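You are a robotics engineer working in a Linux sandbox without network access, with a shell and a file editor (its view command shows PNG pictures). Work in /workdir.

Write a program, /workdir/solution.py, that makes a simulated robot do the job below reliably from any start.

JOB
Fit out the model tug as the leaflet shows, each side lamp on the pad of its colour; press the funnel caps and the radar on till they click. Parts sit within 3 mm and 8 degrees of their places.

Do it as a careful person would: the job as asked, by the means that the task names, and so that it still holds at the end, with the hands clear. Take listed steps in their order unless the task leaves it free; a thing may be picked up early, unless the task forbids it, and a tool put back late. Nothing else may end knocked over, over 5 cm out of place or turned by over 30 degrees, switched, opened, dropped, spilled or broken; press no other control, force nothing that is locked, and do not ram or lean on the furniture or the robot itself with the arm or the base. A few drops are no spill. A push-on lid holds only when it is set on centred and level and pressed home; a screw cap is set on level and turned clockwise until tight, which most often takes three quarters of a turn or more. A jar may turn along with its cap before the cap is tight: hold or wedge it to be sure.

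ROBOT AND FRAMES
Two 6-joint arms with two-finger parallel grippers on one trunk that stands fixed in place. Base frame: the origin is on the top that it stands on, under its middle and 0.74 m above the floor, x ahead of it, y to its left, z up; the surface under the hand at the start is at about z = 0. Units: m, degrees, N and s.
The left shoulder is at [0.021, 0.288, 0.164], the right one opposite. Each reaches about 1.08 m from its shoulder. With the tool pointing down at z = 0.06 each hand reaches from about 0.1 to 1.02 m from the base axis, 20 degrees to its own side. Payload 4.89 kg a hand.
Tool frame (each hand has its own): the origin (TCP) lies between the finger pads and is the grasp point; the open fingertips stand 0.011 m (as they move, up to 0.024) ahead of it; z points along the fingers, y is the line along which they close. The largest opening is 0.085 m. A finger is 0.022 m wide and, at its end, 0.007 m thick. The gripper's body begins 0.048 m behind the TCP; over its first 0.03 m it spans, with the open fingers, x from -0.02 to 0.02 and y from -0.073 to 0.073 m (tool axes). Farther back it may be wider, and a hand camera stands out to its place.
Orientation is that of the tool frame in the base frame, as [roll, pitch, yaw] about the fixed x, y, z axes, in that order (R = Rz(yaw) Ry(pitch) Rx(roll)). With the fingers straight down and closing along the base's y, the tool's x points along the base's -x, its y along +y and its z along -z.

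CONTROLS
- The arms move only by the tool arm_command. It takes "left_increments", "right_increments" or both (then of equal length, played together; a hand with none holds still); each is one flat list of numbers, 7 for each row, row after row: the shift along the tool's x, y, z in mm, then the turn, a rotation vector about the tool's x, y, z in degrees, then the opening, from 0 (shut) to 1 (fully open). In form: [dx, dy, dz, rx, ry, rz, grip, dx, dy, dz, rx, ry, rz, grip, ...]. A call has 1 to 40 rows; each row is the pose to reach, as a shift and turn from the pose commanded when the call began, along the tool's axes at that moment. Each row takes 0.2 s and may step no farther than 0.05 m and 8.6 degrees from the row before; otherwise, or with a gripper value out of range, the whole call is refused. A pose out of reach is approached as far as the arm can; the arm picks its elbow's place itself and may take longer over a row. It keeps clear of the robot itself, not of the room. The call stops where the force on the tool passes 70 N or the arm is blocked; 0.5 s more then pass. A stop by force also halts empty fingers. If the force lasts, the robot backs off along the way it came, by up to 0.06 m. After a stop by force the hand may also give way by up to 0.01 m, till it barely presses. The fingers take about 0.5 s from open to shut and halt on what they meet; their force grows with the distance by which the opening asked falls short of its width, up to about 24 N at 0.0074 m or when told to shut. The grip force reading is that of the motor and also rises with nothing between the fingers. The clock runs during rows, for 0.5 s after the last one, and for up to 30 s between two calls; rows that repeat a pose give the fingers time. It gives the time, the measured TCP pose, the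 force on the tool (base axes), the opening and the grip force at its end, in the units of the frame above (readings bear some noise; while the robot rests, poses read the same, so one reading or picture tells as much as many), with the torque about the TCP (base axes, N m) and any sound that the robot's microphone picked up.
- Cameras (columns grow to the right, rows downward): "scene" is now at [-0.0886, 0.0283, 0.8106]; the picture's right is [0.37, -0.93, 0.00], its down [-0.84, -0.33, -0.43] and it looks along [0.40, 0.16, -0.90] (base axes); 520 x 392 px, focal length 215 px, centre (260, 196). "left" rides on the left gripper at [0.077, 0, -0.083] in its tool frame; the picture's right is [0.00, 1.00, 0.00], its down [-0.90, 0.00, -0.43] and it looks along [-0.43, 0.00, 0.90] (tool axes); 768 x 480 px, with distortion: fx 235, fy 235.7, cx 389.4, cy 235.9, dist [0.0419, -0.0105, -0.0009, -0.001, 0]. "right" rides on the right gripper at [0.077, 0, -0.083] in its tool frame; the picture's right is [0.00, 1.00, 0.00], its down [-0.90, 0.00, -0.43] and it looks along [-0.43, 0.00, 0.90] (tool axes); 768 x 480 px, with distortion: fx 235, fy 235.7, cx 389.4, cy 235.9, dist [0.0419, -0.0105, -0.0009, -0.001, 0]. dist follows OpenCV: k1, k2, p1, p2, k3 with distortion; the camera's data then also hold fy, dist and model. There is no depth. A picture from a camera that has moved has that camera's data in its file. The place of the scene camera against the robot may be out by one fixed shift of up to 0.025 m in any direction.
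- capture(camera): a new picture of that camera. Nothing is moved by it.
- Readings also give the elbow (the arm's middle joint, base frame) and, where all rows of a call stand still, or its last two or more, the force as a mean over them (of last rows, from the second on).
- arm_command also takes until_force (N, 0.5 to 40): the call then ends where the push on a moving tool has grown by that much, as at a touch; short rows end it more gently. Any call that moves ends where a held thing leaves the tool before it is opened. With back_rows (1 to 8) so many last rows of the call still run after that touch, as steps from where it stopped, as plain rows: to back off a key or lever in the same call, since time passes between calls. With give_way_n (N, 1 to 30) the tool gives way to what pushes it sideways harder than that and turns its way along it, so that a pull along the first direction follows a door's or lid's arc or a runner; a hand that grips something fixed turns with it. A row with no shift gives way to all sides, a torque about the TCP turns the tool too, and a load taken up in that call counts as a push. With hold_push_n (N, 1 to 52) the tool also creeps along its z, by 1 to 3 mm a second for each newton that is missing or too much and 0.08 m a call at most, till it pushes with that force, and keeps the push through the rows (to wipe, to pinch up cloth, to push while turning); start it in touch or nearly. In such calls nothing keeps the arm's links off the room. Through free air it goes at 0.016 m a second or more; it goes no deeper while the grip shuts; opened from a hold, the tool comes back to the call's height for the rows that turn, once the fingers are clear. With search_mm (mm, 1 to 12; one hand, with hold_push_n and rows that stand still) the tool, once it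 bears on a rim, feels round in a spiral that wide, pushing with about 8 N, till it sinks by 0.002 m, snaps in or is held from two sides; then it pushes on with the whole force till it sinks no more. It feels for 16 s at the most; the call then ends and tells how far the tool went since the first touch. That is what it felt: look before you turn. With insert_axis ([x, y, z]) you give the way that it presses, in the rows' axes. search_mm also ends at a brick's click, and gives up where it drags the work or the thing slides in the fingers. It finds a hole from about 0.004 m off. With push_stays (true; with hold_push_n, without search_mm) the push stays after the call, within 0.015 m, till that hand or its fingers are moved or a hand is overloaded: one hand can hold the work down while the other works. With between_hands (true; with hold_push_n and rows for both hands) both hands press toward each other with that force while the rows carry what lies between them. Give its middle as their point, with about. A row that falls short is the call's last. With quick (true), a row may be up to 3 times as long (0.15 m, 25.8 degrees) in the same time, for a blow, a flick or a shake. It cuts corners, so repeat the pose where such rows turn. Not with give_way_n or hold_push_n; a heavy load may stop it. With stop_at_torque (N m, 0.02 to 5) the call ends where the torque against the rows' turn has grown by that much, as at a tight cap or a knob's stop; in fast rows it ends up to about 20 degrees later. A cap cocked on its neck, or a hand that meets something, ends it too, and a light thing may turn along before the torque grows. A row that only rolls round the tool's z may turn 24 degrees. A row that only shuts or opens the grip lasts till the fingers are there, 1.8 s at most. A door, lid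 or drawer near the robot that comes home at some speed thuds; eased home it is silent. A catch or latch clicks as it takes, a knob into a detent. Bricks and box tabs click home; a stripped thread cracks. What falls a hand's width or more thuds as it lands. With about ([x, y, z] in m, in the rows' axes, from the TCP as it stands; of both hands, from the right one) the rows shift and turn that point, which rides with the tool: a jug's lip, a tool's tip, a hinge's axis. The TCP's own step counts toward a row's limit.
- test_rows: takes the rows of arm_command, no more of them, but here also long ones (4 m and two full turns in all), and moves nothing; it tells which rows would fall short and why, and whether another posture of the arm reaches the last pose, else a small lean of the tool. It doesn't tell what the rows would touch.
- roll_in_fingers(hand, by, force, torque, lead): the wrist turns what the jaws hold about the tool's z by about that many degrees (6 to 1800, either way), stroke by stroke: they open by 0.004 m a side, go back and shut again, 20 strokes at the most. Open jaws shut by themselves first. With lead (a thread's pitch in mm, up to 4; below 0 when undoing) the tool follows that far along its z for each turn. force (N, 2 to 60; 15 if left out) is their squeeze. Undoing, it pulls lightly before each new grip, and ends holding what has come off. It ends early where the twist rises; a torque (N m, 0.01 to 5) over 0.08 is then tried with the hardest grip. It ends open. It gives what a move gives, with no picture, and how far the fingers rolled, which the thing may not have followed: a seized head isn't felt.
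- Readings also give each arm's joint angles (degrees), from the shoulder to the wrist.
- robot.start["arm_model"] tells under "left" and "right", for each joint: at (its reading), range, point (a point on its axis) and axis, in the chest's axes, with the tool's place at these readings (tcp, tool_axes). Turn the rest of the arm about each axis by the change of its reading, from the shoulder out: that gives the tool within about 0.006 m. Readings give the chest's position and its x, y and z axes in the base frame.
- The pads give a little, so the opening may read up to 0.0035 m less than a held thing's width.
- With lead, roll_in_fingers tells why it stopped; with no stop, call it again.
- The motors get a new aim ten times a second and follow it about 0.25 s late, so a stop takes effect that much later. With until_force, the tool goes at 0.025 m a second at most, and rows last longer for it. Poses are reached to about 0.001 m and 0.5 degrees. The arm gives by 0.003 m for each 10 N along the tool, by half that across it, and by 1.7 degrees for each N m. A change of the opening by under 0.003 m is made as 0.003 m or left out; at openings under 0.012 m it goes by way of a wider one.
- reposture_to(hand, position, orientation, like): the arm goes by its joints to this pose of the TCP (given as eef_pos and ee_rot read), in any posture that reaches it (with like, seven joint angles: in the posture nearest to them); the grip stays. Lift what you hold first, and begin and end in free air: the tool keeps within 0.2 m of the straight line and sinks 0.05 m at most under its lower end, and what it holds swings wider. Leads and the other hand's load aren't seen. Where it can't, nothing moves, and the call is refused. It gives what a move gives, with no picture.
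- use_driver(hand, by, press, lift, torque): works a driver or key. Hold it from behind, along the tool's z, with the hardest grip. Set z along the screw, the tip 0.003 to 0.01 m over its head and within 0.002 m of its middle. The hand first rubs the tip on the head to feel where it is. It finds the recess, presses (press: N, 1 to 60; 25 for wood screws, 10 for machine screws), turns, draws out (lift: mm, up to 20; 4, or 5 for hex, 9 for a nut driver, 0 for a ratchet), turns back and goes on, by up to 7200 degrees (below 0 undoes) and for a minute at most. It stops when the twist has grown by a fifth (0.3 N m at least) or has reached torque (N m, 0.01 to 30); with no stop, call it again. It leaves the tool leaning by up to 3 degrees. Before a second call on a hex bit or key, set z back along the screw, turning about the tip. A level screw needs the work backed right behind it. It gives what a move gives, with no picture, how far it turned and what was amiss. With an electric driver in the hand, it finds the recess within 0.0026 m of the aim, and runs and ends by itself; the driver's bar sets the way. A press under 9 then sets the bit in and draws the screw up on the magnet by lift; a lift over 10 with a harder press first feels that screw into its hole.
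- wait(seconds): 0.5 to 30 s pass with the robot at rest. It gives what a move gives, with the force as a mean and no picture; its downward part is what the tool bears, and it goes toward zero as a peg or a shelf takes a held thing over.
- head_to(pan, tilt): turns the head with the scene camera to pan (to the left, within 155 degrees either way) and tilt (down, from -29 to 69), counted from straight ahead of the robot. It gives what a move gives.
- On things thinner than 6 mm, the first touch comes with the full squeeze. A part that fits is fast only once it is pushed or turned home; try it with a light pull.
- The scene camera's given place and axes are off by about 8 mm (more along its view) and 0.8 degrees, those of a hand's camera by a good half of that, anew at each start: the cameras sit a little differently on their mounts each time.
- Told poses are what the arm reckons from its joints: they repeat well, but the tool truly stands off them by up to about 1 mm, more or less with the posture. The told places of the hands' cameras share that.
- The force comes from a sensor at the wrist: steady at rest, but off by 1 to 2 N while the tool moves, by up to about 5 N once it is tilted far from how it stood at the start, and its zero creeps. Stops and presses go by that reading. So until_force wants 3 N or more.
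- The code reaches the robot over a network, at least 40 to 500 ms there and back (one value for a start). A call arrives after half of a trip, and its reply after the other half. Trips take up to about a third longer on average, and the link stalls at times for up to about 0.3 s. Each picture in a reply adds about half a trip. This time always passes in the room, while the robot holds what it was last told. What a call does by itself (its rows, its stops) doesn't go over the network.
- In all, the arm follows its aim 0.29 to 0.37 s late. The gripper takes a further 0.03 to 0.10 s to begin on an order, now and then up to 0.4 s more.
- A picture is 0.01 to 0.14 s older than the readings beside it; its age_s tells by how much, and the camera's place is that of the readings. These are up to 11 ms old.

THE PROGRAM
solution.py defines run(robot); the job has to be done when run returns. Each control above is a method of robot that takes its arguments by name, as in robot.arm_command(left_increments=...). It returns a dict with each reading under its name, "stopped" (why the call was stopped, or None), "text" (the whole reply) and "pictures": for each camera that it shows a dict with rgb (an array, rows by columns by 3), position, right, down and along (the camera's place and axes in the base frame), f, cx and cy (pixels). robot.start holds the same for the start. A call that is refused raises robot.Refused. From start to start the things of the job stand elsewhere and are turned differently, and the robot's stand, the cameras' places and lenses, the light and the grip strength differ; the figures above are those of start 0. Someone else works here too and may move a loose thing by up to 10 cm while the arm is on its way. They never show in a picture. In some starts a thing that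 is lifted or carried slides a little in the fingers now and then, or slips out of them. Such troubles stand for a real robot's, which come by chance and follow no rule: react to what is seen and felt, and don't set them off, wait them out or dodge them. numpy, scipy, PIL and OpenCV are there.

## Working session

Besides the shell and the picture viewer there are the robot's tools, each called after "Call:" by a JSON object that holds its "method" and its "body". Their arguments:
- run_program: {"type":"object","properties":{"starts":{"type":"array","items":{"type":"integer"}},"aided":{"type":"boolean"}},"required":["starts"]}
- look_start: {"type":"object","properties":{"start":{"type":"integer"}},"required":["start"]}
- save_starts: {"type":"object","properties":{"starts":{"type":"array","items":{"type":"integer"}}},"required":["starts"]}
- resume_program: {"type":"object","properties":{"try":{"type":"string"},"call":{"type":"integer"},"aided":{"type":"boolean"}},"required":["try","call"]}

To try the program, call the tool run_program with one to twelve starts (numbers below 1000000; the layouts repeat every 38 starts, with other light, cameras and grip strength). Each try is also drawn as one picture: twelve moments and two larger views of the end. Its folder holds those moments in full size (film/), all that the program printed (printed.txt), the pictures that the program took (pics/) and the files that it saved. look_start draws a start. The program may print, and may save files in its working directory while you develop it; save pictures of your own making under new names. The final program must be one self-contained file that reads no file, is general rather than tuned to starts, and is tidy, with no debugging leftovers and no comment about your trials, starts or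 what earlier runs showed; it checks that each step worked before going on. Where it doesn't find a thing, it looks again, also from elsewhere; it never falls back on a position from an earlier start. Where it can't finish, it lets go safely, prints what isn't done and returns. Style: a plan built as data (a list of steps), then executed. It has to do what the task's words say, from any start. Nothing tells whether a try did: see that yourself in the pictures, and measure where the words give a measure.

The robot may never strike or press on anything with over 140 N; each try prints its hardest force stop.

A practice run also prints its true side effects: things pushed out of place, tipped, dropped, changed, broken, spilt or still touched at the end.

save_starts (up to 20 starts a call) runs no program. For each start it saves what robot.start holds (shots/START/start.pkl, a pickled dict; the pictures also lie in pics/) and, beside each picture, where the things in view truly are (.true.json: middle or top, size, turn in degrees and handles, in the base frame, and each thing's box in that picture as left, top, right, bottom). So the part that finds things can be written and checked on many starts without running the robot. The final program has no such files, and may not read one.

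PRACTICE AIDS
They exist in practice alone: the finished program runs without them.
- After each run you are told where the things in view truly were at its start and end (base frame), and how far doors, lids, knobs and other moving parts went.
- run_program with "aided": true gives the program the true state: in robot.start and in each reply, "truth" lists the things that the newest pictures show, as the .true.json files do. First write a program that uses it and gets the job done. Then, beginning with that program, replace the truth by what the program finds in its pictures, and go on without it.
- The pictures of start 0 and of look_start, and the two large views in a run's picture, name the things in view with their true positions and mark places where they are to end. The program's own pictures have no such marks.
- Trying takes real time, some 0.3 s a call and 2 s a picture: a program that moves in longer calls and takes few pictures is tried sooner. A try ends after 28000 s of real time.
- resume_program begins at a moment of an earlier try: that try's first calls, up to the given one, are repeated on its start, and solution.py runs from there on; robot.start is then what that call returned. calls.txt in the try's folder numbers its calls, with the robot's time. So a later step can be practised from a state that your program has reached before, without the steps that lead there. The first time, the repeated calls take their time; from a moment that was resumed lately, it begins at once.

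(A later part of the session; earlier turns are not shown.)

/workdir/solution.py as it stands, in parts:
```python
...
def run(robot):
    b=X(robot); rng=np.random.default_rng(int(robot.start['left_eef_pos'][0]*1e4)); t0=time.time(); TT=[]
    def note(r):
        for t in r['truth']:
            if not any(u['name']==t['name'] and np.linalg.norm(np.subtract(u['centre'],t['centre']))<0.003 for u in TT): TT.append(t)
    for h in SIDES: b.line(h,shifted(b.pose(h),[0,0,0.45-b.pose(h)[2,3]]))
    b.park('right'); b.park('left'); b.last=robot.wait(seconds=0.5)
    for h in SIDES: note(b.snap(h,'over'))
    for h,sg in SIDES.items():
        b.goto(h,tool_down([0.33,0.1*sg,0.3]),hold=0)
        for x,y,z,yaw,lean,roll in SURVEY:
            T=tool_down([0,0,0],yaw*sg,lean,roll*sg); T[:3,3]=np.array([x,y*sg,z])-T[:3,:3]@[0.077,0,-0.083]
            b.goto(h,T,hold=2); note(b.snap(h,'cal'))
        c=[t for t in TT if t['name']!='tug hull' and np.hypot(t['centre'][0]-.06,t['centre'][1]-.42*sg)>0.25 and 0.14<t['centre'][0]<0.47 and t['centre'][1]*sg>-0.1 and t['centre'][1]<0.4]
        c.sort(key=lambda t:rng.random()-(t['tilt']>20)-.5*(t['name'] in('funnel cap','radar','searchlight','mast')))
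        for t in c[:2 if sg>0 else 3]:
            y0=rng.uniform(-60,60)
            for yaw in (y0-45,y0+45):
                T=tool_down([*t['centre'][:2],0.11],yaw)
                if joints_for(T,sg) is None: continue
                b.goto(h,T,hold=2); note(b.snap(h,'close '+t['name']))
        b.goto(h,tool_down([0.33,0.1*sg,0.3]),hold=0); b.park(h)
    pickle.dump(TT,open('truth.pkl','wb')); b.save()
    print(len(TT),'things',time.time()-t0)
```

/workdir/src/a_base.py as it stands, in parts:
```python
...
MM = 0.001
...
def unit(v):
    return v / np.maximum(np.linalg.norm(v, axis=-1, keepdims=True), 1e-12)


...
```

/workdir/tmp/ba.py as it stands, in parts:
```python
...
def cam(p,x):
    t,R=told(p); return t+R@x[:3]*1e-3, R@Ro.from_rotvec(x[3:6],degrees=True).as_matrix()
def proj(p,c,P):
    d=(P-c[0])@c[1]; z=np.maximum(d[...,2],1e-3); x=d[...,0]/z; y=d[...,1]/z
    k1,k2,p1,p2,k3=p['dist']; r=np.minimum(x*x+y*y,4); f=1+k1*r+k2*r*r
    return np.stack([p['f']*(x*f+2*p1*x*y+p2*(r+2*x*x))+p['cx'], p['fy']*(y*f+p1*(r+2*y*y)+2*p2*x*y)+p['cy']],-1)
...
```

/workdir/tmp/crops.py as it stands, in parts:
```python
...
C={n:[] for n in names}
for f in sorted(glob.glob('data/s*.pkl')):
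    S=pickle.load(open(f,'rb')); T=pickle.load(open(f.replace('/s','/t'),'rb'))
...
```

View /workdir/tmp/a.png

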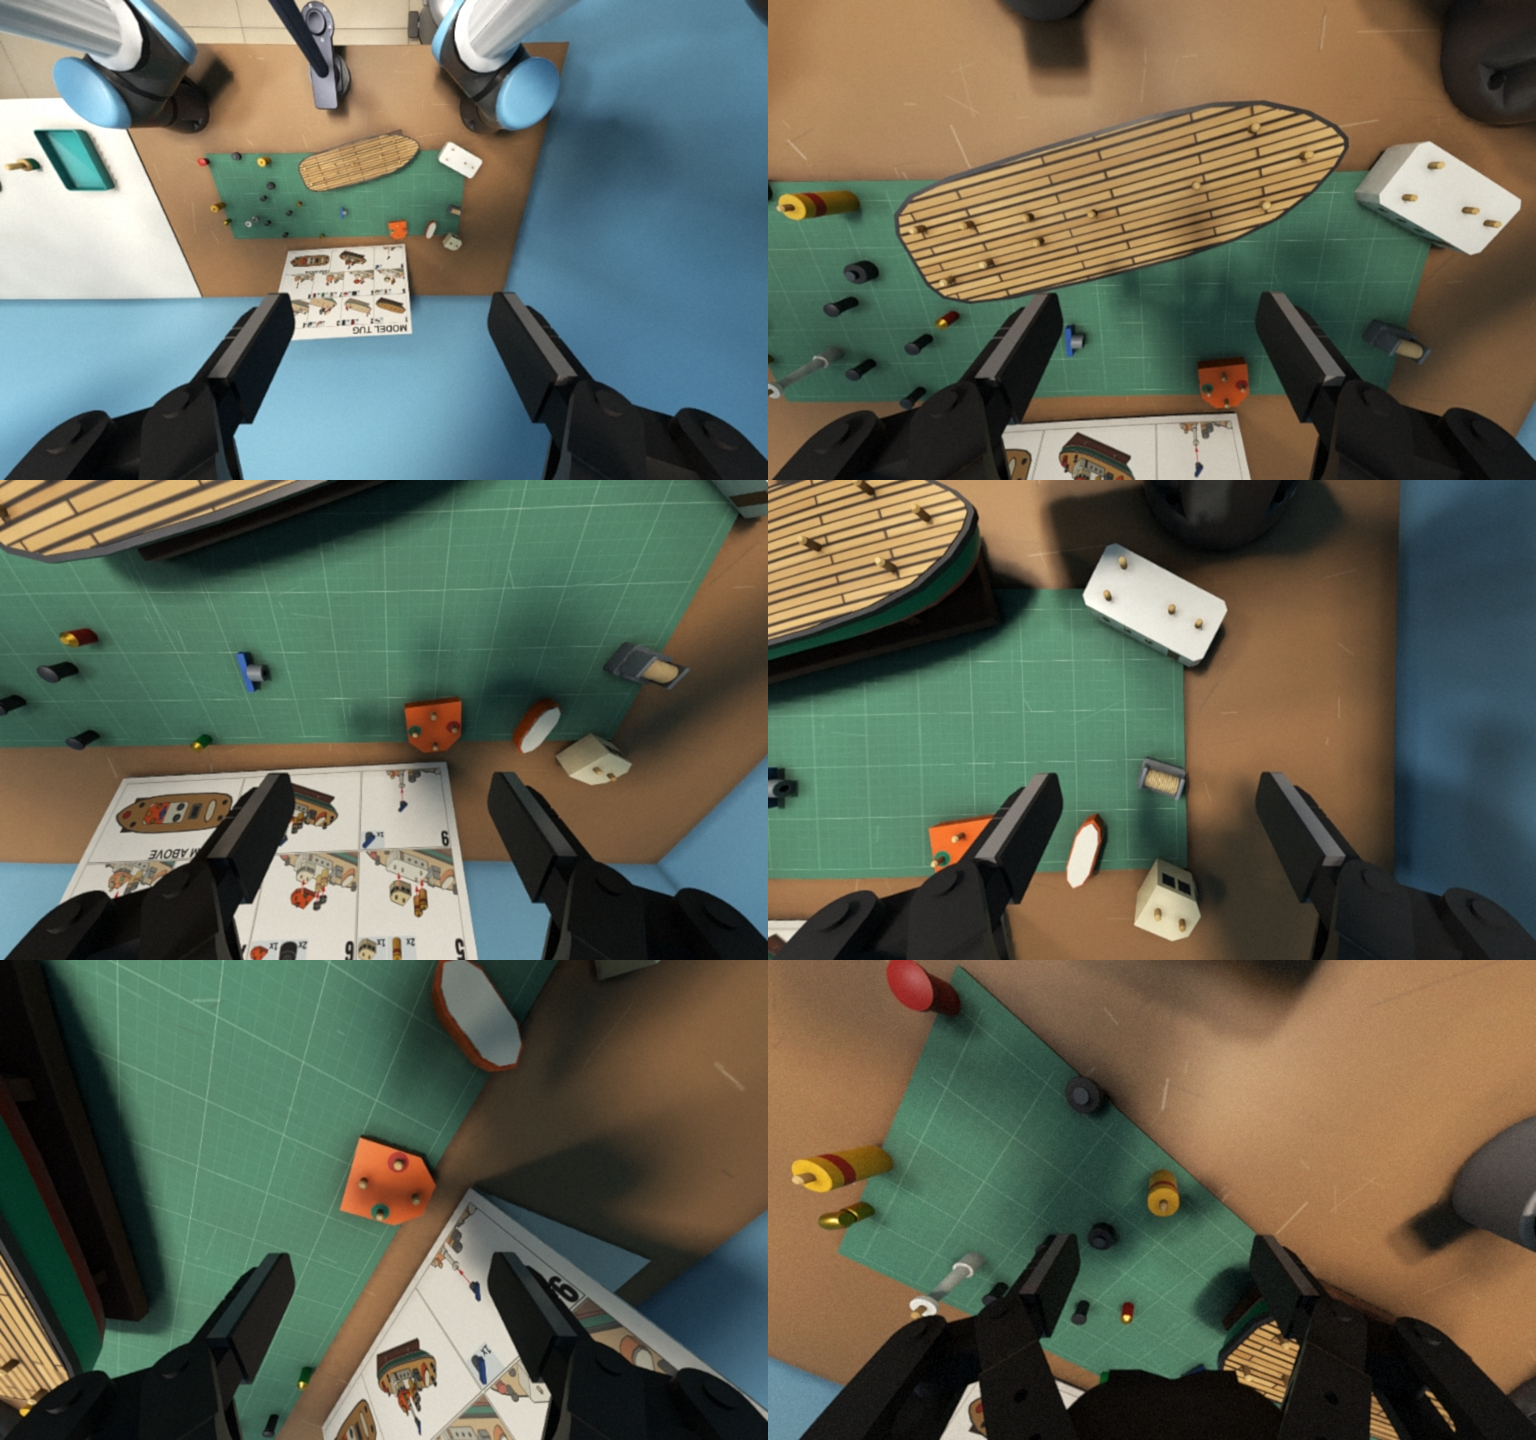

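View /workdir/tmp/leafA.png

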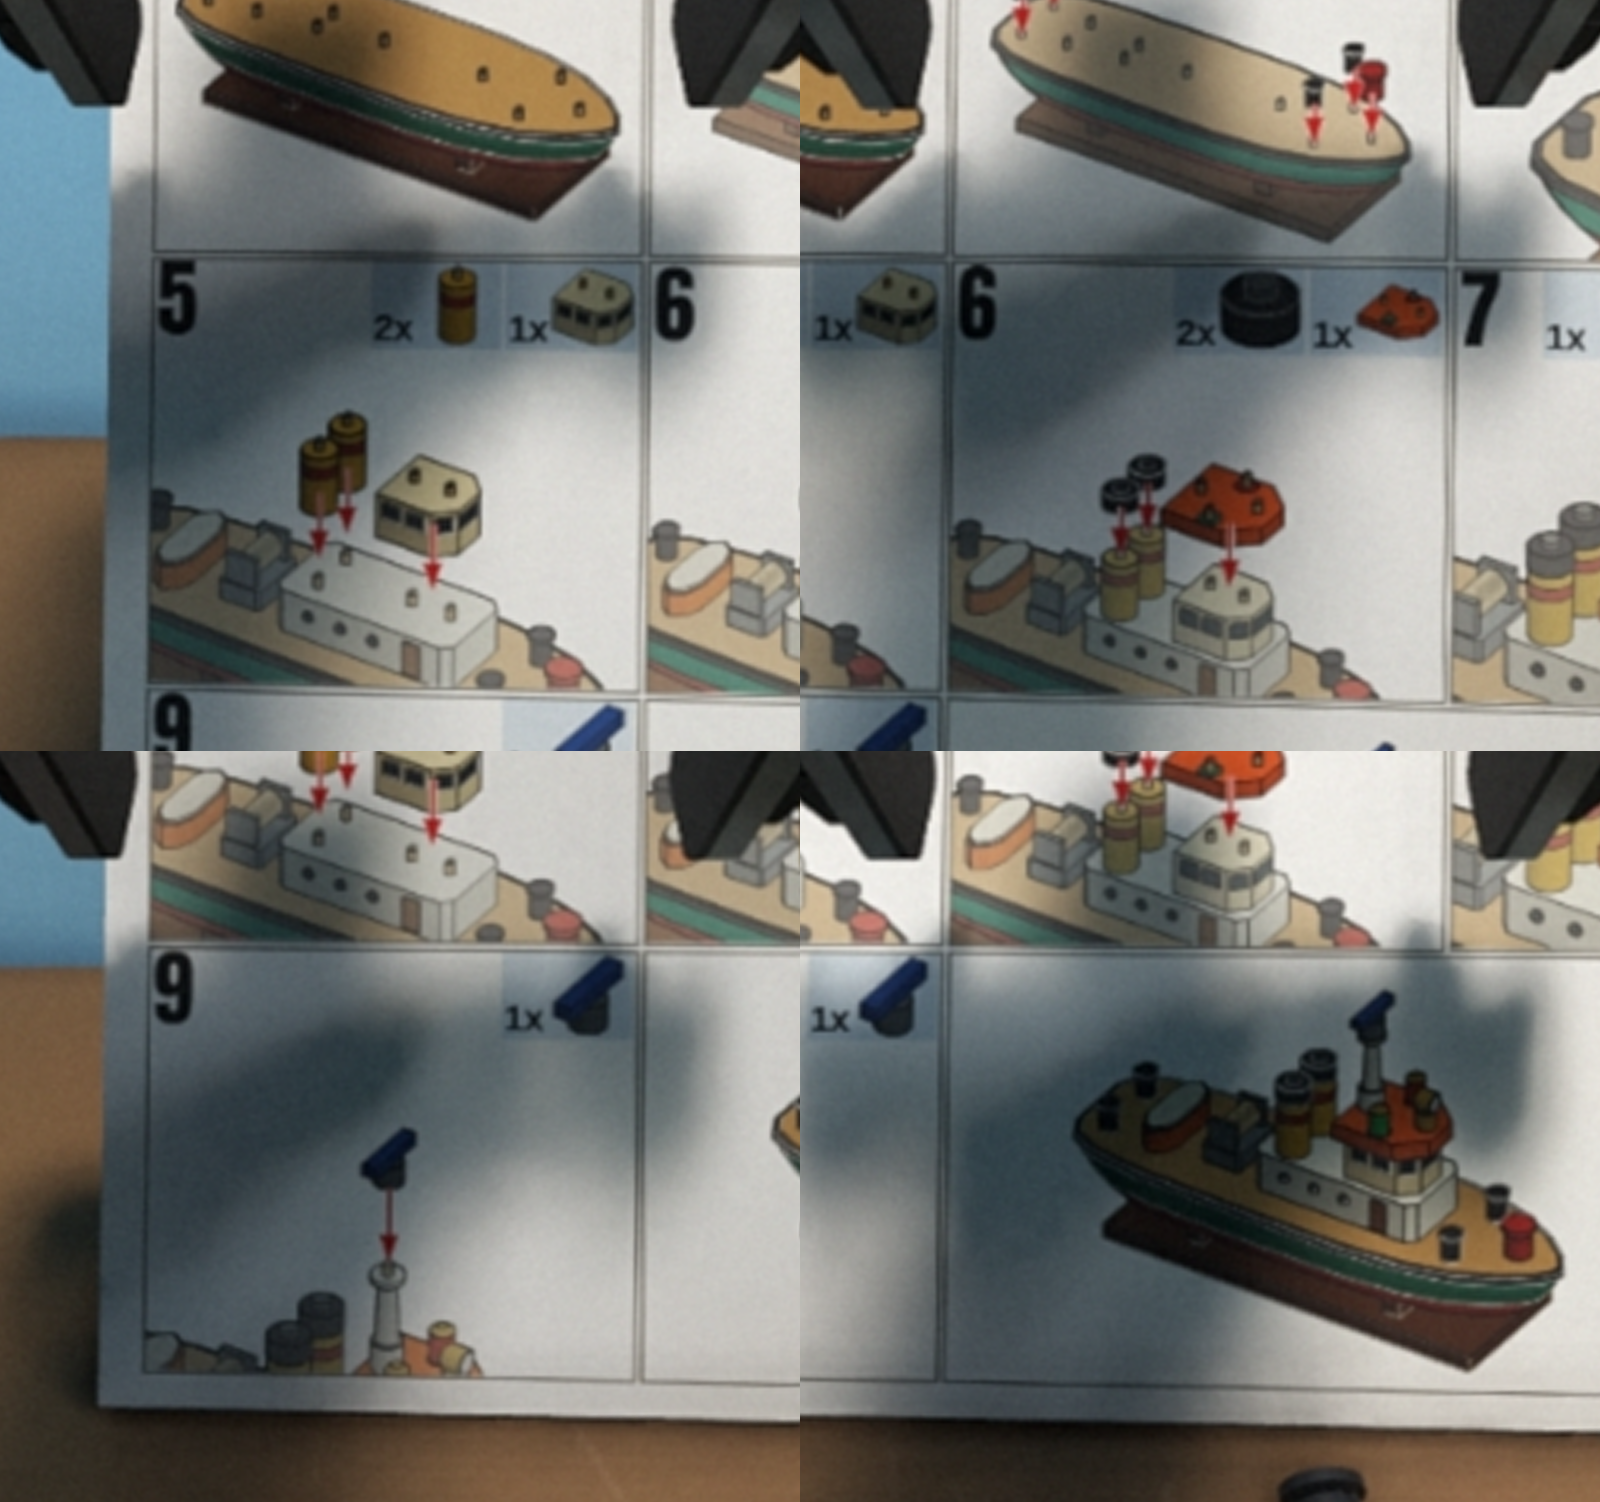

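```bash
cd /workdir; cat > tmp/t.py <<'E'
import pickle,cv2,numpy as np,glob,sys
sys.path.insert(0,'tmp')
from ba import *
best={}
for f in sorted(glob.glob('data/s*.pkl')):
    A=pickle.load(open(f,'rb')); TT=pickle.load(open(f.replace('/s','/t'),'rb'))
    for p in A:
        for t in TT:
            c=cam(p,np.zeros(6)); P=np.array(t['centre']); uv=proj(p,c,P); d=((P-c[0])@c[1])[2]
            if d>0.03 and 60<uv[0]<700 and 45<uv[1]<255:
                r=int(np.linalg.norm(t['size'])*.5/d*235*1.25)+4
                im=cv2.getRectSubPix(p['rgb'],(2*r,2*r),tuple(map(float,uv)))
                best.setdefault(t['name'],[]).append((np.linalg.norm(P-c[0]),f,im))
pickle.dump(best,open('tmp/best.pkl','wb'))
def sheet(names,fn):
    rows=[]
    for n in names:
        L=sorted(best[n],key=lambda a:a[0]); L=L[:8]
        rows.append(np.hstack([cv2.resize((255*(a[2]/255.)**.75).astype('u1'),(200,200),interpolation=cv2.INTER_CUBIC) for a in L]))
    cv2.imwrite(fn,np.vstack(rows)[...,::-1])
sheet(['deckhouse','wheelhouse','wheelhouse roof','towing winch','work boat','funnel','mast'],'tmp/a.png')
sheet(['bollard','capstan','funnel cap','radar','searchlight','red side lamp','green side lamp'],'tmp/b.png')
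E
python tmp/t.py
```

```text
(no output)
```

View /workdir/tmp/a.png

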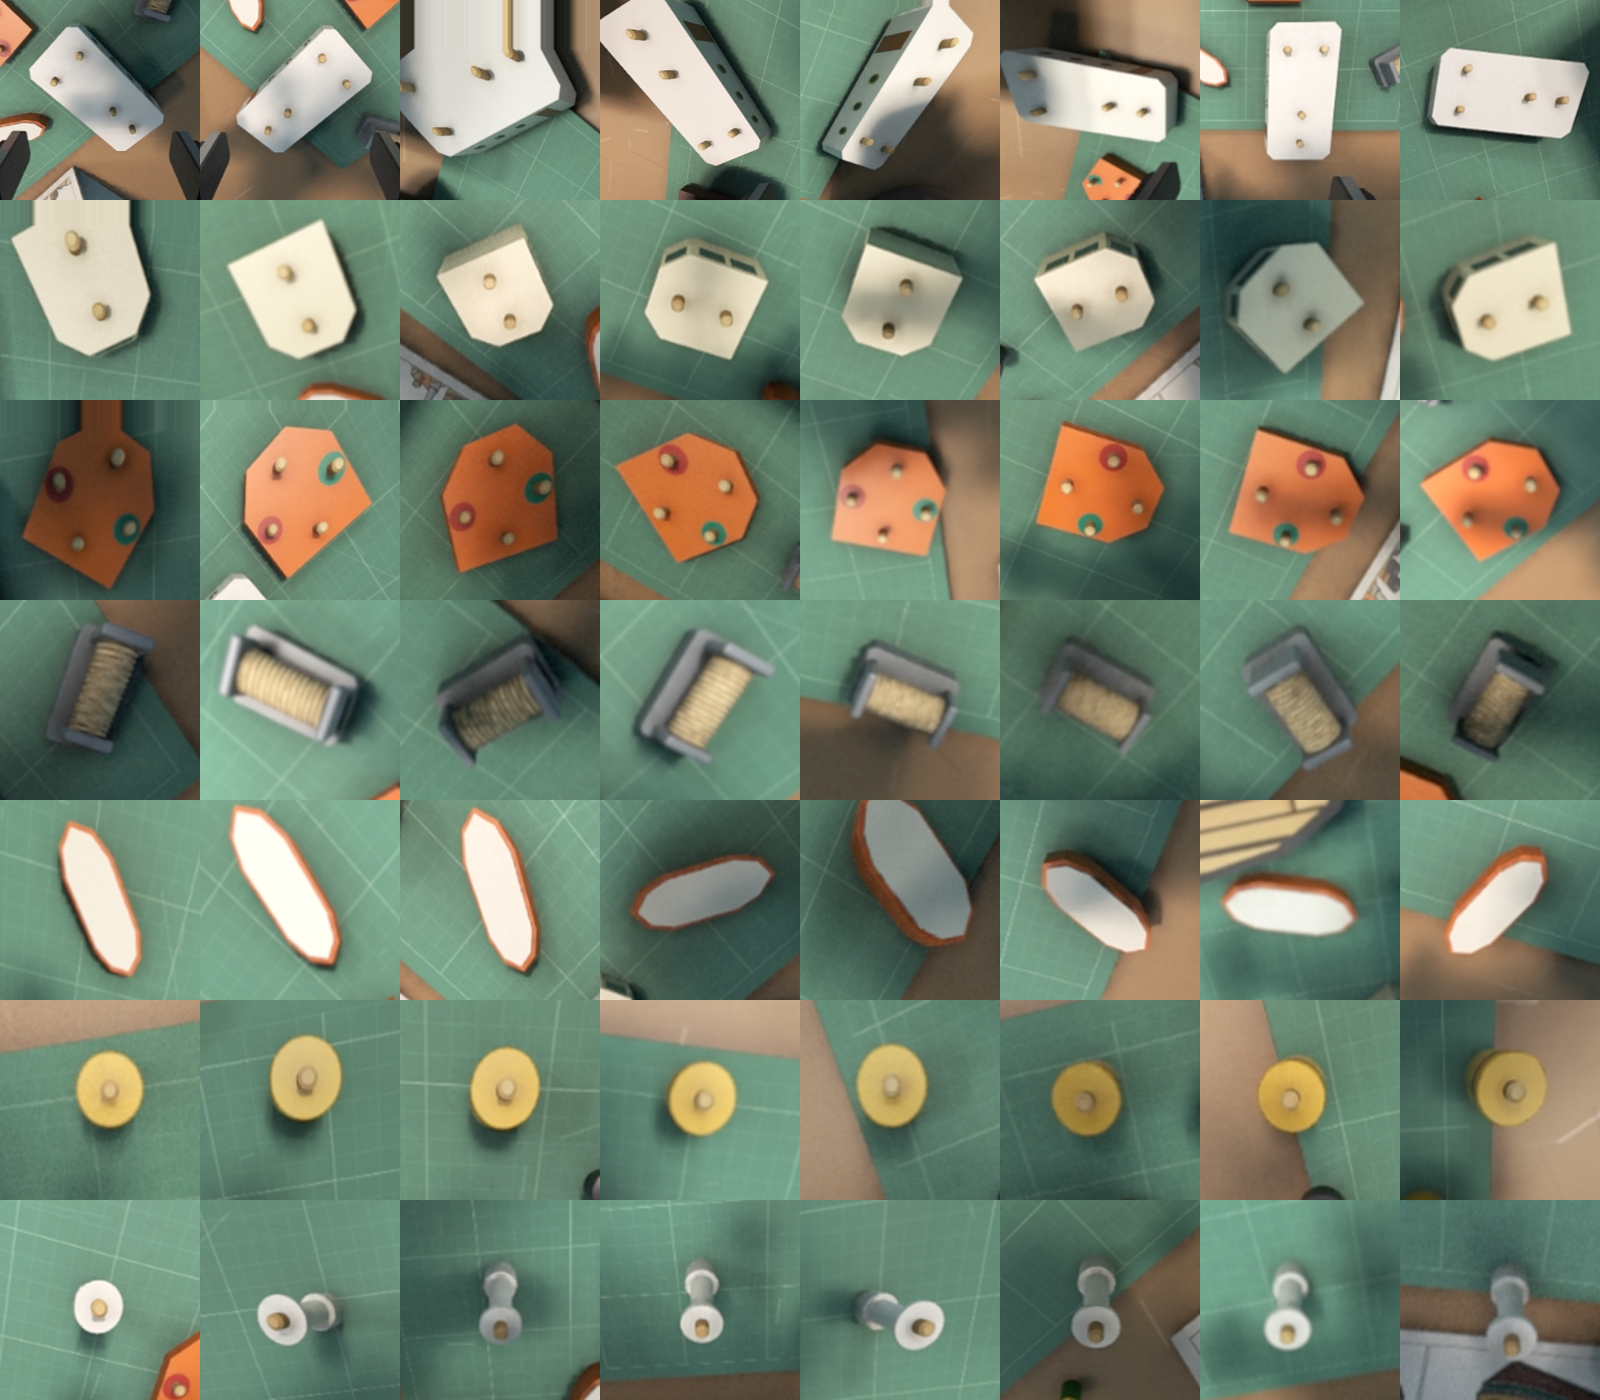

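View /workdir/tmp/b.png

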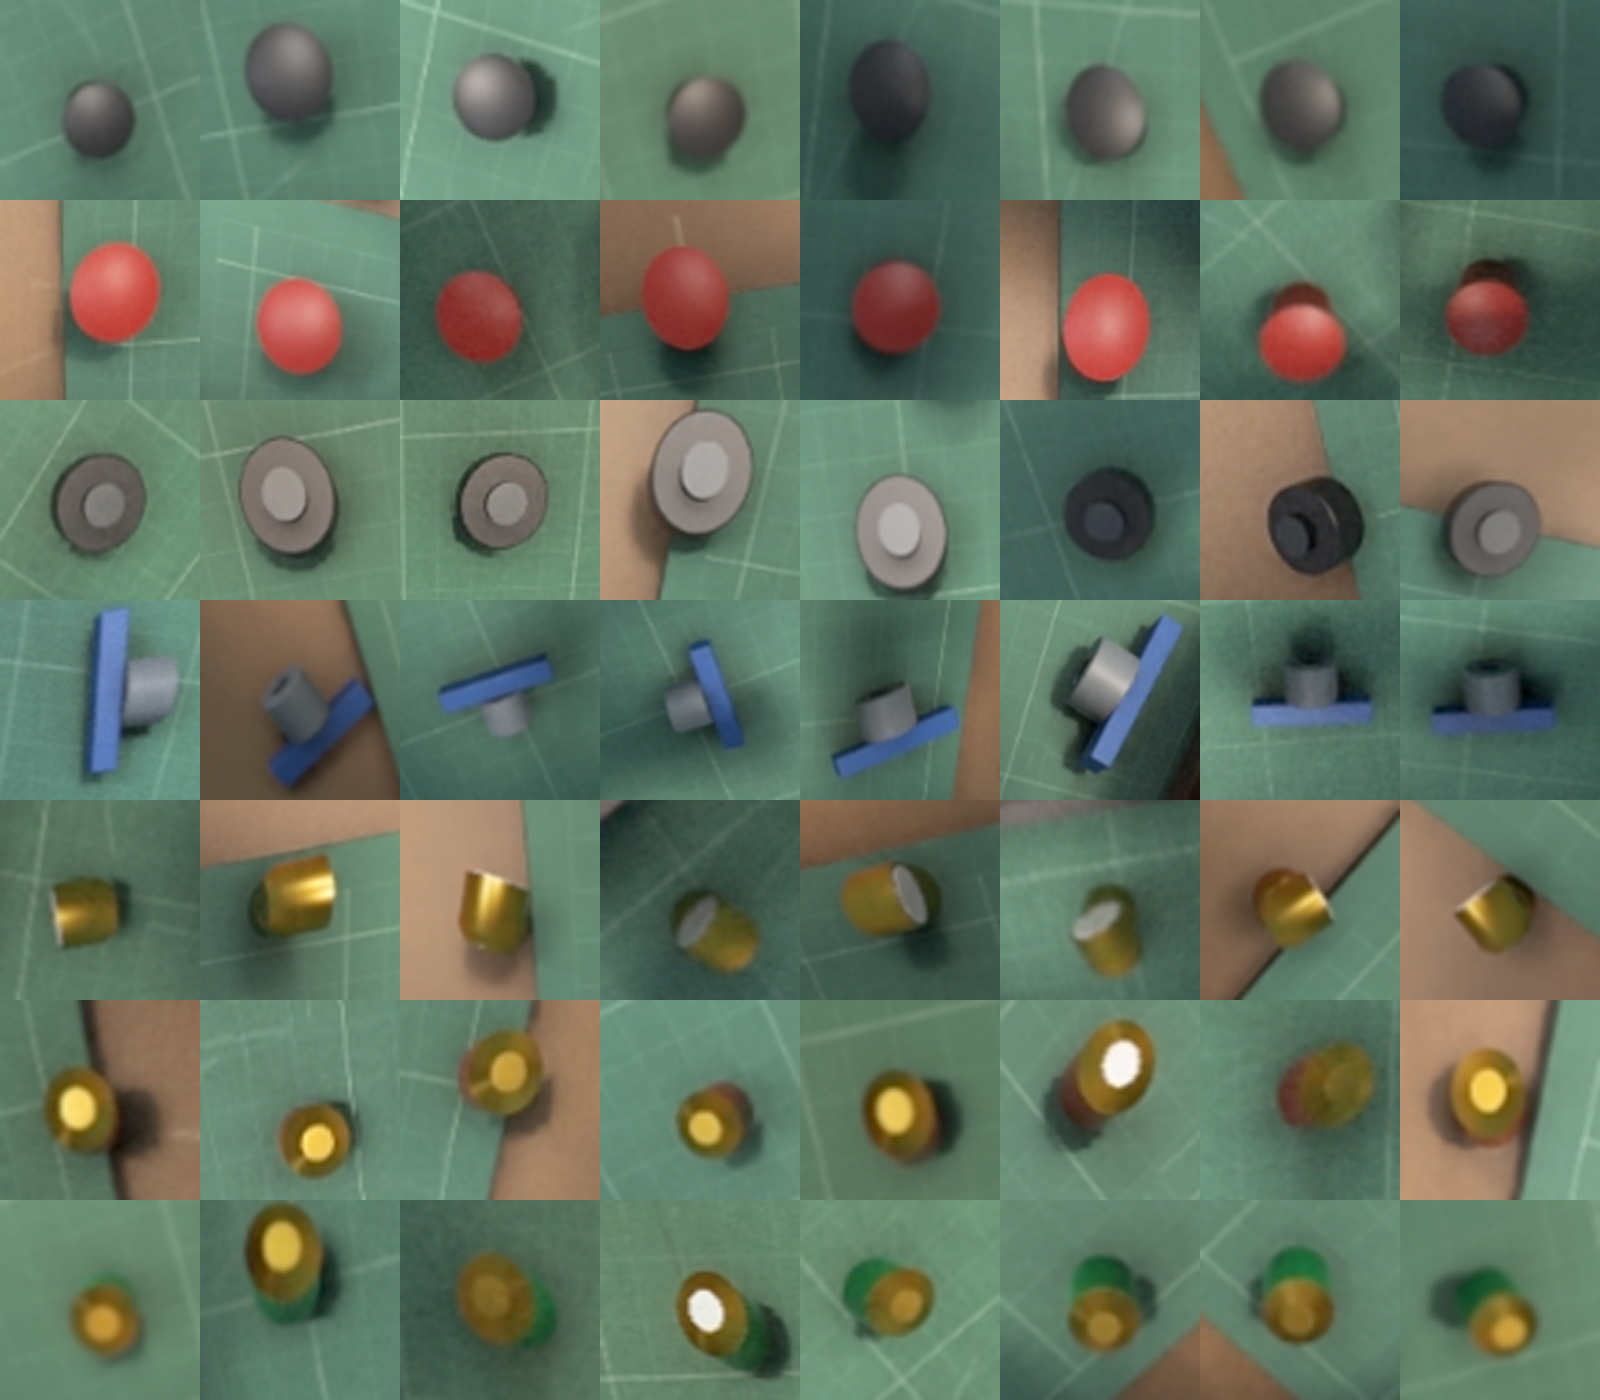

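```bash
cd /workdir; cat > tmp/t.py <<'E'
import pickle,cv2,numpy as np,glob,sys
out=[]
for n in (39,44):
    A=pickle.load(open(f'data/s{n}.pkl','rb'))
    for h in ('left','right'):
        S=[p for p in A if p['hand']==h and p['tag']!='over']
        m=np.mean([p['rgb'] for p in S],0)
        p=S[0]; R=p['R']; print(h,R.T@(np.array(p['position'])-p['tcp'])*1000,(R.T@np.c_[p['right'],p['down'],p['along']]).round(4).tolist(),p['f'],p['fy'],p['cx'],p['cy'],p['dist'],p['width'],p['right'],p['position'])
        g=(255*(m/255)**.6).astype('u1')
        out.append(g)
a=np.vstack([cv2.resize(g[240:480,0:768],None,fx=2,fy=2,interpolation=cv2.INTER_CUBIC) for g in out[:2]]+[cv2.resize(np.hstack([out[0][280:408,180:308],out[0][280:408,470:598],out[2][270:398,180:308]]),None,fx=4,fy=4,interpolation=cv2.INTER_CUBIC)])
cv2.imwrite('tmp/a.png',a[...,::-1])
A=pickle.load(open('runs/005_start5/shots.pkl','rb')); print([(p['hand'],p['tag'],p.get('width')) for p in A])
A=pickle.load(open('runs/006_start33/shots.pkl','rb')); print([(p['hand'],p['tag'],p.get('width')) for p in A])
E
python tmp/t.py
```

```text
left [ 76.71393759  -0.79525746 -82.63189061] [[-0.0011, -0.9025, -0.4307], [1.0, -0.0002, -0.0021], [0.0018, -0.4307, 0.9025]] 235.0 235.7 389.4 235.9 [ 0.0419 -0.0105 -0.0009 -0.001   0.    ] 0.0851 [ 0.0019  1.     -0.0054] [0.1705 0.0982 0.2689]
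right [ 7.66228845e+01  2.62898170e-15 -8.28672647e+01] [[-0.0018, -0.9029, -0.4297], [1.0, -0.0011, -0.0017], [0.001, -0.4297, 0.9029]] 235.0 235.7 389.4 235.9 [ 0.0419 -0.0105 -0.0009 -0.001   0.    ] 0.0851 [ 0.0016  1.     -0.0013] [ 0.1704 -0.1002  0.2692]
left [ 76.6088107   -1.11536771 -82.98618004] [[-0.0007, -0.9022, -0.4311], [1.0, -0.0004, -0.0005], [0.0003, -0.4311, 0.9022]] 235.0 235.7 389.4 235.9 [ 0.0419 -0.0105 -0.0009 -0.001   0.    ] 0.0853 [ 4.1e-03  1.0e+00 -4.0e-04] [0.1701 0.0995 0.2694]
right [ 7.64781372e+01 -5.51359215e-02 -8.30010933e+01] [[0.0007, -0.9022, -0.4313], [1.0, 0.0014, -0.0011], [0.0016, -0.4313, 0.9022]] 235.0 235.7 389.4 235.9 [ 0.0419 -0.0105 -0.0009 -0.001   0.    ] 0.0853 [-7.e-04  1.e+00  3.e-04] [ 0.1697 -0.1002  0.2692]
[('left', 'cal', 0.0851), ('left', 'cal', 0.0592), ('left', 'cal', 0.0344), ('left', 'cal', 0.0173), ('left', 'cal', 0.0), ('left', 'cal', 0.0851), ('left', 'cal', 0.0851), ('left', 'cal', 0.0851), ('left', 'cal', 0.0851), ('left', 'cal', 0.0851), ('left', 'cal', 0.0851), ('left', 'cal', 0.0851), ('right', 'cal', 0.0851), ('right', 'cal', 0.0599), ('right', 'cal', 0.034), ('right', 'cal', 0.0173), ('right', 'cal', 0.0), ('right', 'cal', 0.0851), ('right', 'cal', 0.0851), ('right', 'cal', 0.0851), ('right', 'cal', 0.0851), ('right', 'cal', 0.0851), ('right', 'cal', 0.0851), ('right', 'cal', 0.0851)]
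[('right', 's', 0.0853), ('right', 's', 0.0853), ('right', 's', 0.0853), ('right', 's', 0.0853), ('right', 'pre bollard', 0.0357), ('right', 'held bollard', 0.0156), ('left', 'show bollard', 0.0853), ('left', 'show bollard', 0.0853), ('left', 'show bollard', 0.0853), ('right', 'pre capstan', 0.0422), ('right', 'held capstan', 0.0), ('left', 'show capstan', 0.0853), ('left', 'show capstan', 0.0853), ('left', 'show capstan', 0.0853), ('right', 'pre funnel', 0.0415), ('right', 'held funnel', 0.0221), ('left', 'show funnel', 0.0853), ('left', 'show funnel', 0.0853), ('left', 'show funnel', 0.0853), ('right', 'pre searchlight', 0.0343), ('right', 'held searchlight', 0.0143), ('left', 'show searchlight', 0.0853), ('left', 'show searchlight', 0.0853), ('left', 'show searchlight', 0.0853), ('right', 'pre red side lamp', 0.034), ('right', 'held red side lamp', 0.0129), ('left', 'show red side lamp', 0.0853), ('left', 'show red side lamp', 0.0853), ('left', 'show red side lamp', 0.0853), ('right', 'pre mast', 0.0377), ('right', 'held mast', 0.0), ('left', 'show mast', 0.0853), ('left', 'show mast', 0.0853), ('left', 'show mast', 0.0853), ('left', 'pre work boat', 0.0445), ('left', 'held work boat', 0.0241), ('right', 'show work boat', 0.0853), ('right', 'show work boat', 0.0853), ('right', 'show work boat', 0.0853), ('left', 'pre towing winch', 0.0479), ('left', 'held towing winch', 0.0279), ('right', 'show towing winch', 0.0853), ('right', 'show towing winch', 0.0853), ('right', 'show towing winch', 0.0853), ('left', 'pre wheelhouse', 0.066), ('left', 'held wheelhouse', 0.0459), ('right', 'show wheelhouse', 0.0853), ('right', 'show wheelhouse', 0.0853), ('right', 'show wheelhouse', 0.0853), ('left', 'pre wheelhouse roof', 0.0785), ('left', 'held wheelhouse roof', 0.0581), ('right',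 'show wheelhouse roof', 0.0853), ('right', 'show wheelhouse roof', 0.0853), ('right', 'show wheelhouse roof', 0.0853)]
```

View /workdir/tmp/a.png

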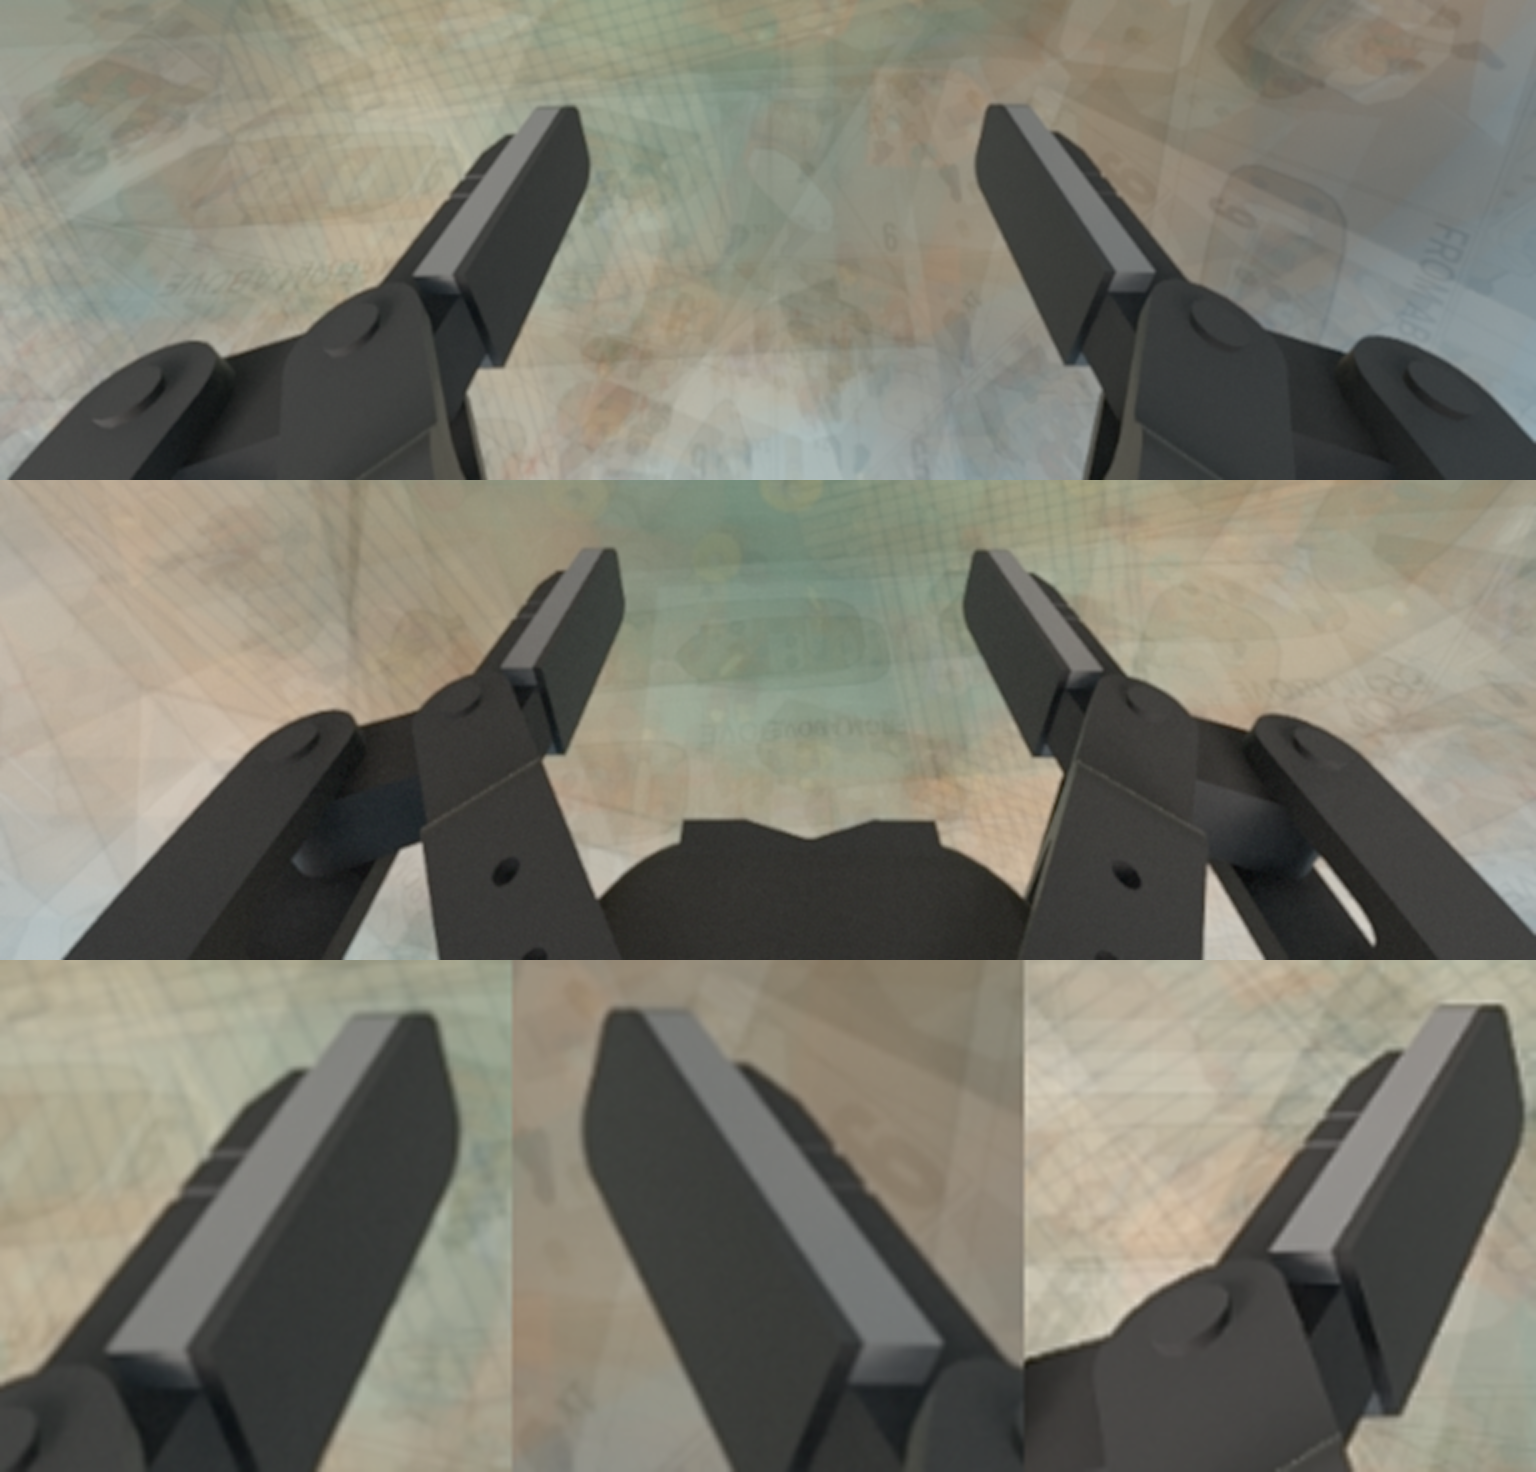

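```bash
cd /workdir
cat > src/c_shapes.py <<'E'


# ---------------------------------------------------------------- shapes, made of convex pieces (given in mm)

class Solid:
    """A convex piece of one paint. A plain piece hides and hinders, but its edges are not looked for."""

    def __init__(self, paint, corners, plain=False):
        self.paint, self.corners, self.plain = PAINT_INDEX[paint], np.array(corners, float) * MM, plain
        self.hull = ConvexHull(self.corners)
        self.planes = np.unique(self.hull.equations.round(7), axis=0)
        self.centre = (self.corners.min(0) + self.corners.max(0)) / 2
        self.radius = np.linalg.norm(self.corners - self.centre, axis=1).max()

    def depth(self, points):
        """How far the points lie inside."""
        return -(points @ self.planes[:, :3].T + self.planes[:, 3]).max(axis=1)

    def hides(self, points, eye):
        """Whether the sight lines from the points to the eye pass through this piece."""
        start = points @ self.planes[:, :3].T + self.planes[:, 3] + 0.05 * MM
        change = self.planes[:, :3] @ eye + self.planes[:, 3] - start
        crossing = -start / np.where(change == 0, 1e-12, change)
        return np.where(change < 0, crossing, 0).max(axis=1, initial=0) < np.where(change >= 0, crossing, 1).min(axis=1, initial=1)

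    def edge_samples(self, spacing):
        """Rows of point, direction, the normals of the two faces, length and paint."""
        rows = []
        for i, (face, neighbours) in enumerate(zip(self.hull.simplices, self.hull.neighbors)):
            for k, j in enumerate(neighbours):
                a, b = self.hull.equations[[i, j], :3]
                if j > i and a @ b < 0.9999:
                    p, q = self.corners[np.delete(face, k)]
                    length = np.linalg.norm(q - p)
                    n = max(1, round(length / spacing))
                    rows += [[*p + (q - p) * (s + 0.5) / n, *(q - p) / length, *a, *b, length / n, self.paint] for s in range(n)]
        return np.array(rows)

    def skin_samples(self, spacing):
        """Rows of point, normal and paint, spread evenly over the surface."""
        a, b, c = self.corners[self.hull.simplices].transpose(1, 0, 2)
        areas = np.cumsum(np.linalg.norm(np.cross(b - a, c - a), axis=1) / 2)
        k = np.arange(max(1, round(areas[-1] / spacing ** 2))) + 0.5
        face = np.searchsorted(areas, k * areas[-1] / len(k))
        r, s = np.sqrt(k * 0.7548777 % 1)[:, None], (k * 0.5698403 % 1)[:, None]
        points = (1 - r) * a[face] + r * ((1 - s) * b[face] + s * c[face])
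        return np.c_[points, self.hull.equations[face, :3], np.full(len(k), self.paint)]


class Shape:
    def __init__(self, solids, spacing=1.5):
        self.solids, self.spacing = solids, spacing * MM
        self.corners = np.vstack([solid.corners for solid in solids])
        self.centre = (self.corners.min(0) + self.corners.max(0)) / 2
        self.radius = np.linalg.norm(self.corners - self.centre, axis=1).max()

    def exposed(self, rows, lift=0):
        return rows[np.max([solid.depth(rows[:, :3] + lift) for solid in self.solids], axis=0) < 0.02 * MM]

    @cached_property
    def edges(self):
        return self.exposed(np.vstack([solid.edge_samples(self.spacing) for solid in self.solids if not solid.plain]))

    @cached_property
    def skin(self):
        rows = np.vstack([solid.skin_samples(self.spacing) for solid in self.solids])
        return self.exposed(rows, 0.1 * MM * rows[:, 3:6])

    def hides(self, points, eye):
        hidden, sight = np.zeros(len(points), bool), unit(eye - points)
        for solid in self.solids:
            offset = solid.centre - points
            ahead = np.maximum(np.einsum("ij,ij->i", offset, sight), 0)
            near = np.flatnonzero(~hidden & (np.einsum("ij,ij->i", offset, offset) - ahead ** 2 < solid.radius ** 2))
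            if len(near):
                hidden[near] = solid.hides(points[near], eye)
        return hidden


def prism(outline, low, high):
    return [(x, y, z) for x, y in outline for z in (low, high)]


def box(xs, ys, zs):
    return list(itertools.product(xs, ys, zs))


def both_sides(half):
    return half + [(x, -y) for x, y in half]


def lathe(profile, at=(0, 0, 0), axis="z", facets=24):
    """A round piece from its (radius, height) pairs."""
    angles = np.arange(facets) * 2 * np.pi / facets
    points = np.array([(r * np.cos(a), r * np.sin(a), h) for r, h in profile for a in angles])
    return np.roll(points, "zxy".index(axis), axis=1) + at


def cylinder(diameter, low, high, **where):
    return lathe([(diameter / 2, low), (diameter / 2, high)], **where)
E
cat > tmp/pads.py <<'E'
import pickle,cv2,numpy as np,glob,sys
from scipy import ndimage
np.set_printoptions(precision=2,suppress=True,linewidth=200)
for f in sorted(glob.glob('data/s*.pkl')):
    A=pickle.load(open(f,'rb'))
    for h in ('left','right'):
        S=[p for p in A if p['hand']==h and p['tag']=='cal']
        m=np.median([p['rgb'].mean(2) for p in S],0)
        M=np.array([p['R'].T@(np.array(p['position'])-p['tcp'])*1000 for p in A if p['hand']==h])
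        g=np.mean([p['rgb'].mean(2) for p in S],0)
        bg=np.median(g[:240]); fg=np.median(g[440:,100:200])
        lab,n=ndimage.label(cv2.GaussianBlur(g,(0,0),1)<(0.6*fg+0.4*bg))
        mask=np.isin(lab,lab[-1][lab[-1]>0]); tips=[]
        for a,b in ((150,384),(384,620)):
            r=np.flatnonzero(mask[:,a:b].any(1))[0]; tips.append((r,a+np.flatnonzero(mask[r+1,a:b]).mean()))
        print(f,h,np.median(M,0),M.std(0),round(bg),round(fg),np.array(tips).ravel(),S[0]['f'],S[0]['cx'],S[0]['cy'])
E
python tmp/pads.py
```

```text
data/s39.pkl left [ 76.36  -0.79 -82.88] [0.54 0.48 0.16] 97 26 [293. 284. 292. 498.] 235.0 389.4 235.9
data/s39.pkl right [ 76.77  -0.29 -82.87] [0.21 0.23 0.14] 109 13 [274.  303.5 275.  490. ] 235.0 389.4 235.9
data/s42.pkl left [ 75.82   1.01 -82.93] [1.   0.82 0.23] 107 17 [281.  288.5 281.  465. ] 235.0 389.4 235.9
data/s42.pkl right [ 75.74   0.34 -81.37] [0.32 0.34 0.18] 107 16 [278.  306.5 277.  473.5] 235.0 389.4 235.9
data/s44.pkl left [ 76.63  -1.08 -82.88] [0.65 0.54 0.18] 115 17 [282.  296.  281.  478.5] 235.0 389.4 235.9
data/s44.pkl right [ 76.73  -0.2  -83.  ] [0.29 0.22 0.14] 97 8 [283.  288.5 282.  492.5] 235.0 389.4 235.9
data/s45.pkl left [ 77.77   1.06 -82.76] [0.7  0.66 0.2 ] 107 15 [285.  294.5 282.  484. ] 235.0 389.4 235.9
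data/s45.pkl right [ 77.15   0.34 -82.9 ] [0.39 0.23 0.16] 108 13 [281. 302. 280. 489.] 235.0 389.4 235.9
data/s48.pkl left [ 77.49   0.97 -82.85] [0.75 0.57 0.22] 108 15 [274.  306.5 272.  479. ] 235.0 389.4 235.9
data/s48.pkl right [ 77.02   0.19 -82.96] [0.3  0.18 0.16] 104 13 [282.  292.  282.  479.5] 235.0 389.4 235.9
data/s51.pkl left [ 77.83   0.63 -82.82] [0.67 0.98 0.16] 114 24 [297. 288. 297. 481.] 235.0 389.4 235.9
data/s51.pkl right [ 77.19   0.23 -82.82] [0.24 0.29 0.17] 104 14 [273.  308.5 273.  478.5] 235.0 389.4 235.9
data/s53.pkl left [ 77.57   0.95 -82.76] [0.65 0.5  0.16] 107 17 [271.  301.5 271.  476. ] 235.0 389.4 235.9
data/s53.pkl right [ 77.07   0.32 -82.96] [0.25 0.29 0.12] 108 14 [282.  286.5 282.  483.5] 235.0 389.4 235.9
data/s55.pkl left [ 77.73   1.08 -82.81] [0.72 0.8  0.16] 97 15 [283.  295.5 283.  482. ] 235.0 389.4 235.9
data/s55.pkl right [ 77.16   0.34 -82.93] [0.36 0.3  0.17] 101 14 [287.  300.5 288.  475.5] 235.0 389.4 235.9
data/s60.pkl left [ 77.08   1.18 -82.78] [0.88 0.59 0.11] 92 14 [286.  298.5 286.  490.5] 235.0 389.4 235.9
data/s60.pkl right [ 77.09   0.29 -82.87] [0.34 0.27 0.17] 88 9 [284.  301.5 285.  478.5] 235.0 389.4 235.9
data/s61.pkl left [ 75.82   0.92 -82.89] [0.82 0.75 0.23] 95 14 [294.  298.5 294.  483.5] 235.0 389.4 235.9
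data/s61.pkl right [ 76.57   0.3  -82.87] [0.3  0.32 0.15] 89 10 [283.  291.  282.  470.5] 235.0 389.4 235.9
data/s64.pkl left [ 76.83   1.17 -82.74] [0.97 0.56 0.17] 129 26 [285.  286.5 283.  483. ] 235.0 389.4 235.9
data/s64.pkl right [ 76.82   0.29 -83.03] [0.35 0.24 0.2 ] 100 11 [279.  294.5 277.  475. ] 235.0 389.4 235.9
data/s66.pkl left [ 75.81   0.58 -82.95] [0.65 0.78 0.19] 104 16 [291. 296. 292. 499.] 235.0 389.4 235.9
data/s66.pkl right [ 76.75   0.2  -82.95] [0.37 0.28 0.12] 94 10 [283.  284.5 282.  481. ] 235.0 389.4 235.9
data/s68.pkl left [ 76.02  -1.22 -82.81] [0.72 0.82 0.2 ] 90 12 [284.  294.5 284.  490.5] 235.0 389.4 235.9
data/s68.pkl right [ 76.53  -0.27 -82.93] [0.34 0.3  0.17] 106 14 [288. 306. 287. 482.] 235.0 389.4 235.9
data/s69.pkl left [ 77.49   0.58 -82.86] [0.39 0.6  0.2 ] 105 19 [284.  287.  283.  472.5] 235.0 389.4 235.9
data/s69.pkl right [ 77.     0.11 -82.85] [0.2  0.25 0.15] 126 16 [282. 294. 283. 483.] 235.0 389.4 235.9
data/s70.pkl left [ 76.02   0.25 -82.94] [0.46 0.63 0.19] 99 17 [276.  296.5 275.  491. ] 235.0 389.4 235.9
data/s70.pkl right [ 76.63   0.07 -83.01] [0.21 0.3  0.17] 91 9 [281. 299. 280. 477.] 235.0 389.4 235.9
data/s75.pkl left [ 76.07  -0.44 -83.01] [0.32 0.59 0.19] 85 11 [279. 295. 280. 480.] 235.0 389.4 235.9
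data/s75.pkl right [ 76.58  -0.17 -83.07] [0.27 0.2  0.17] 89 9 [282.  290.5 283.  483. ] 235.0 389.4 235.9
```

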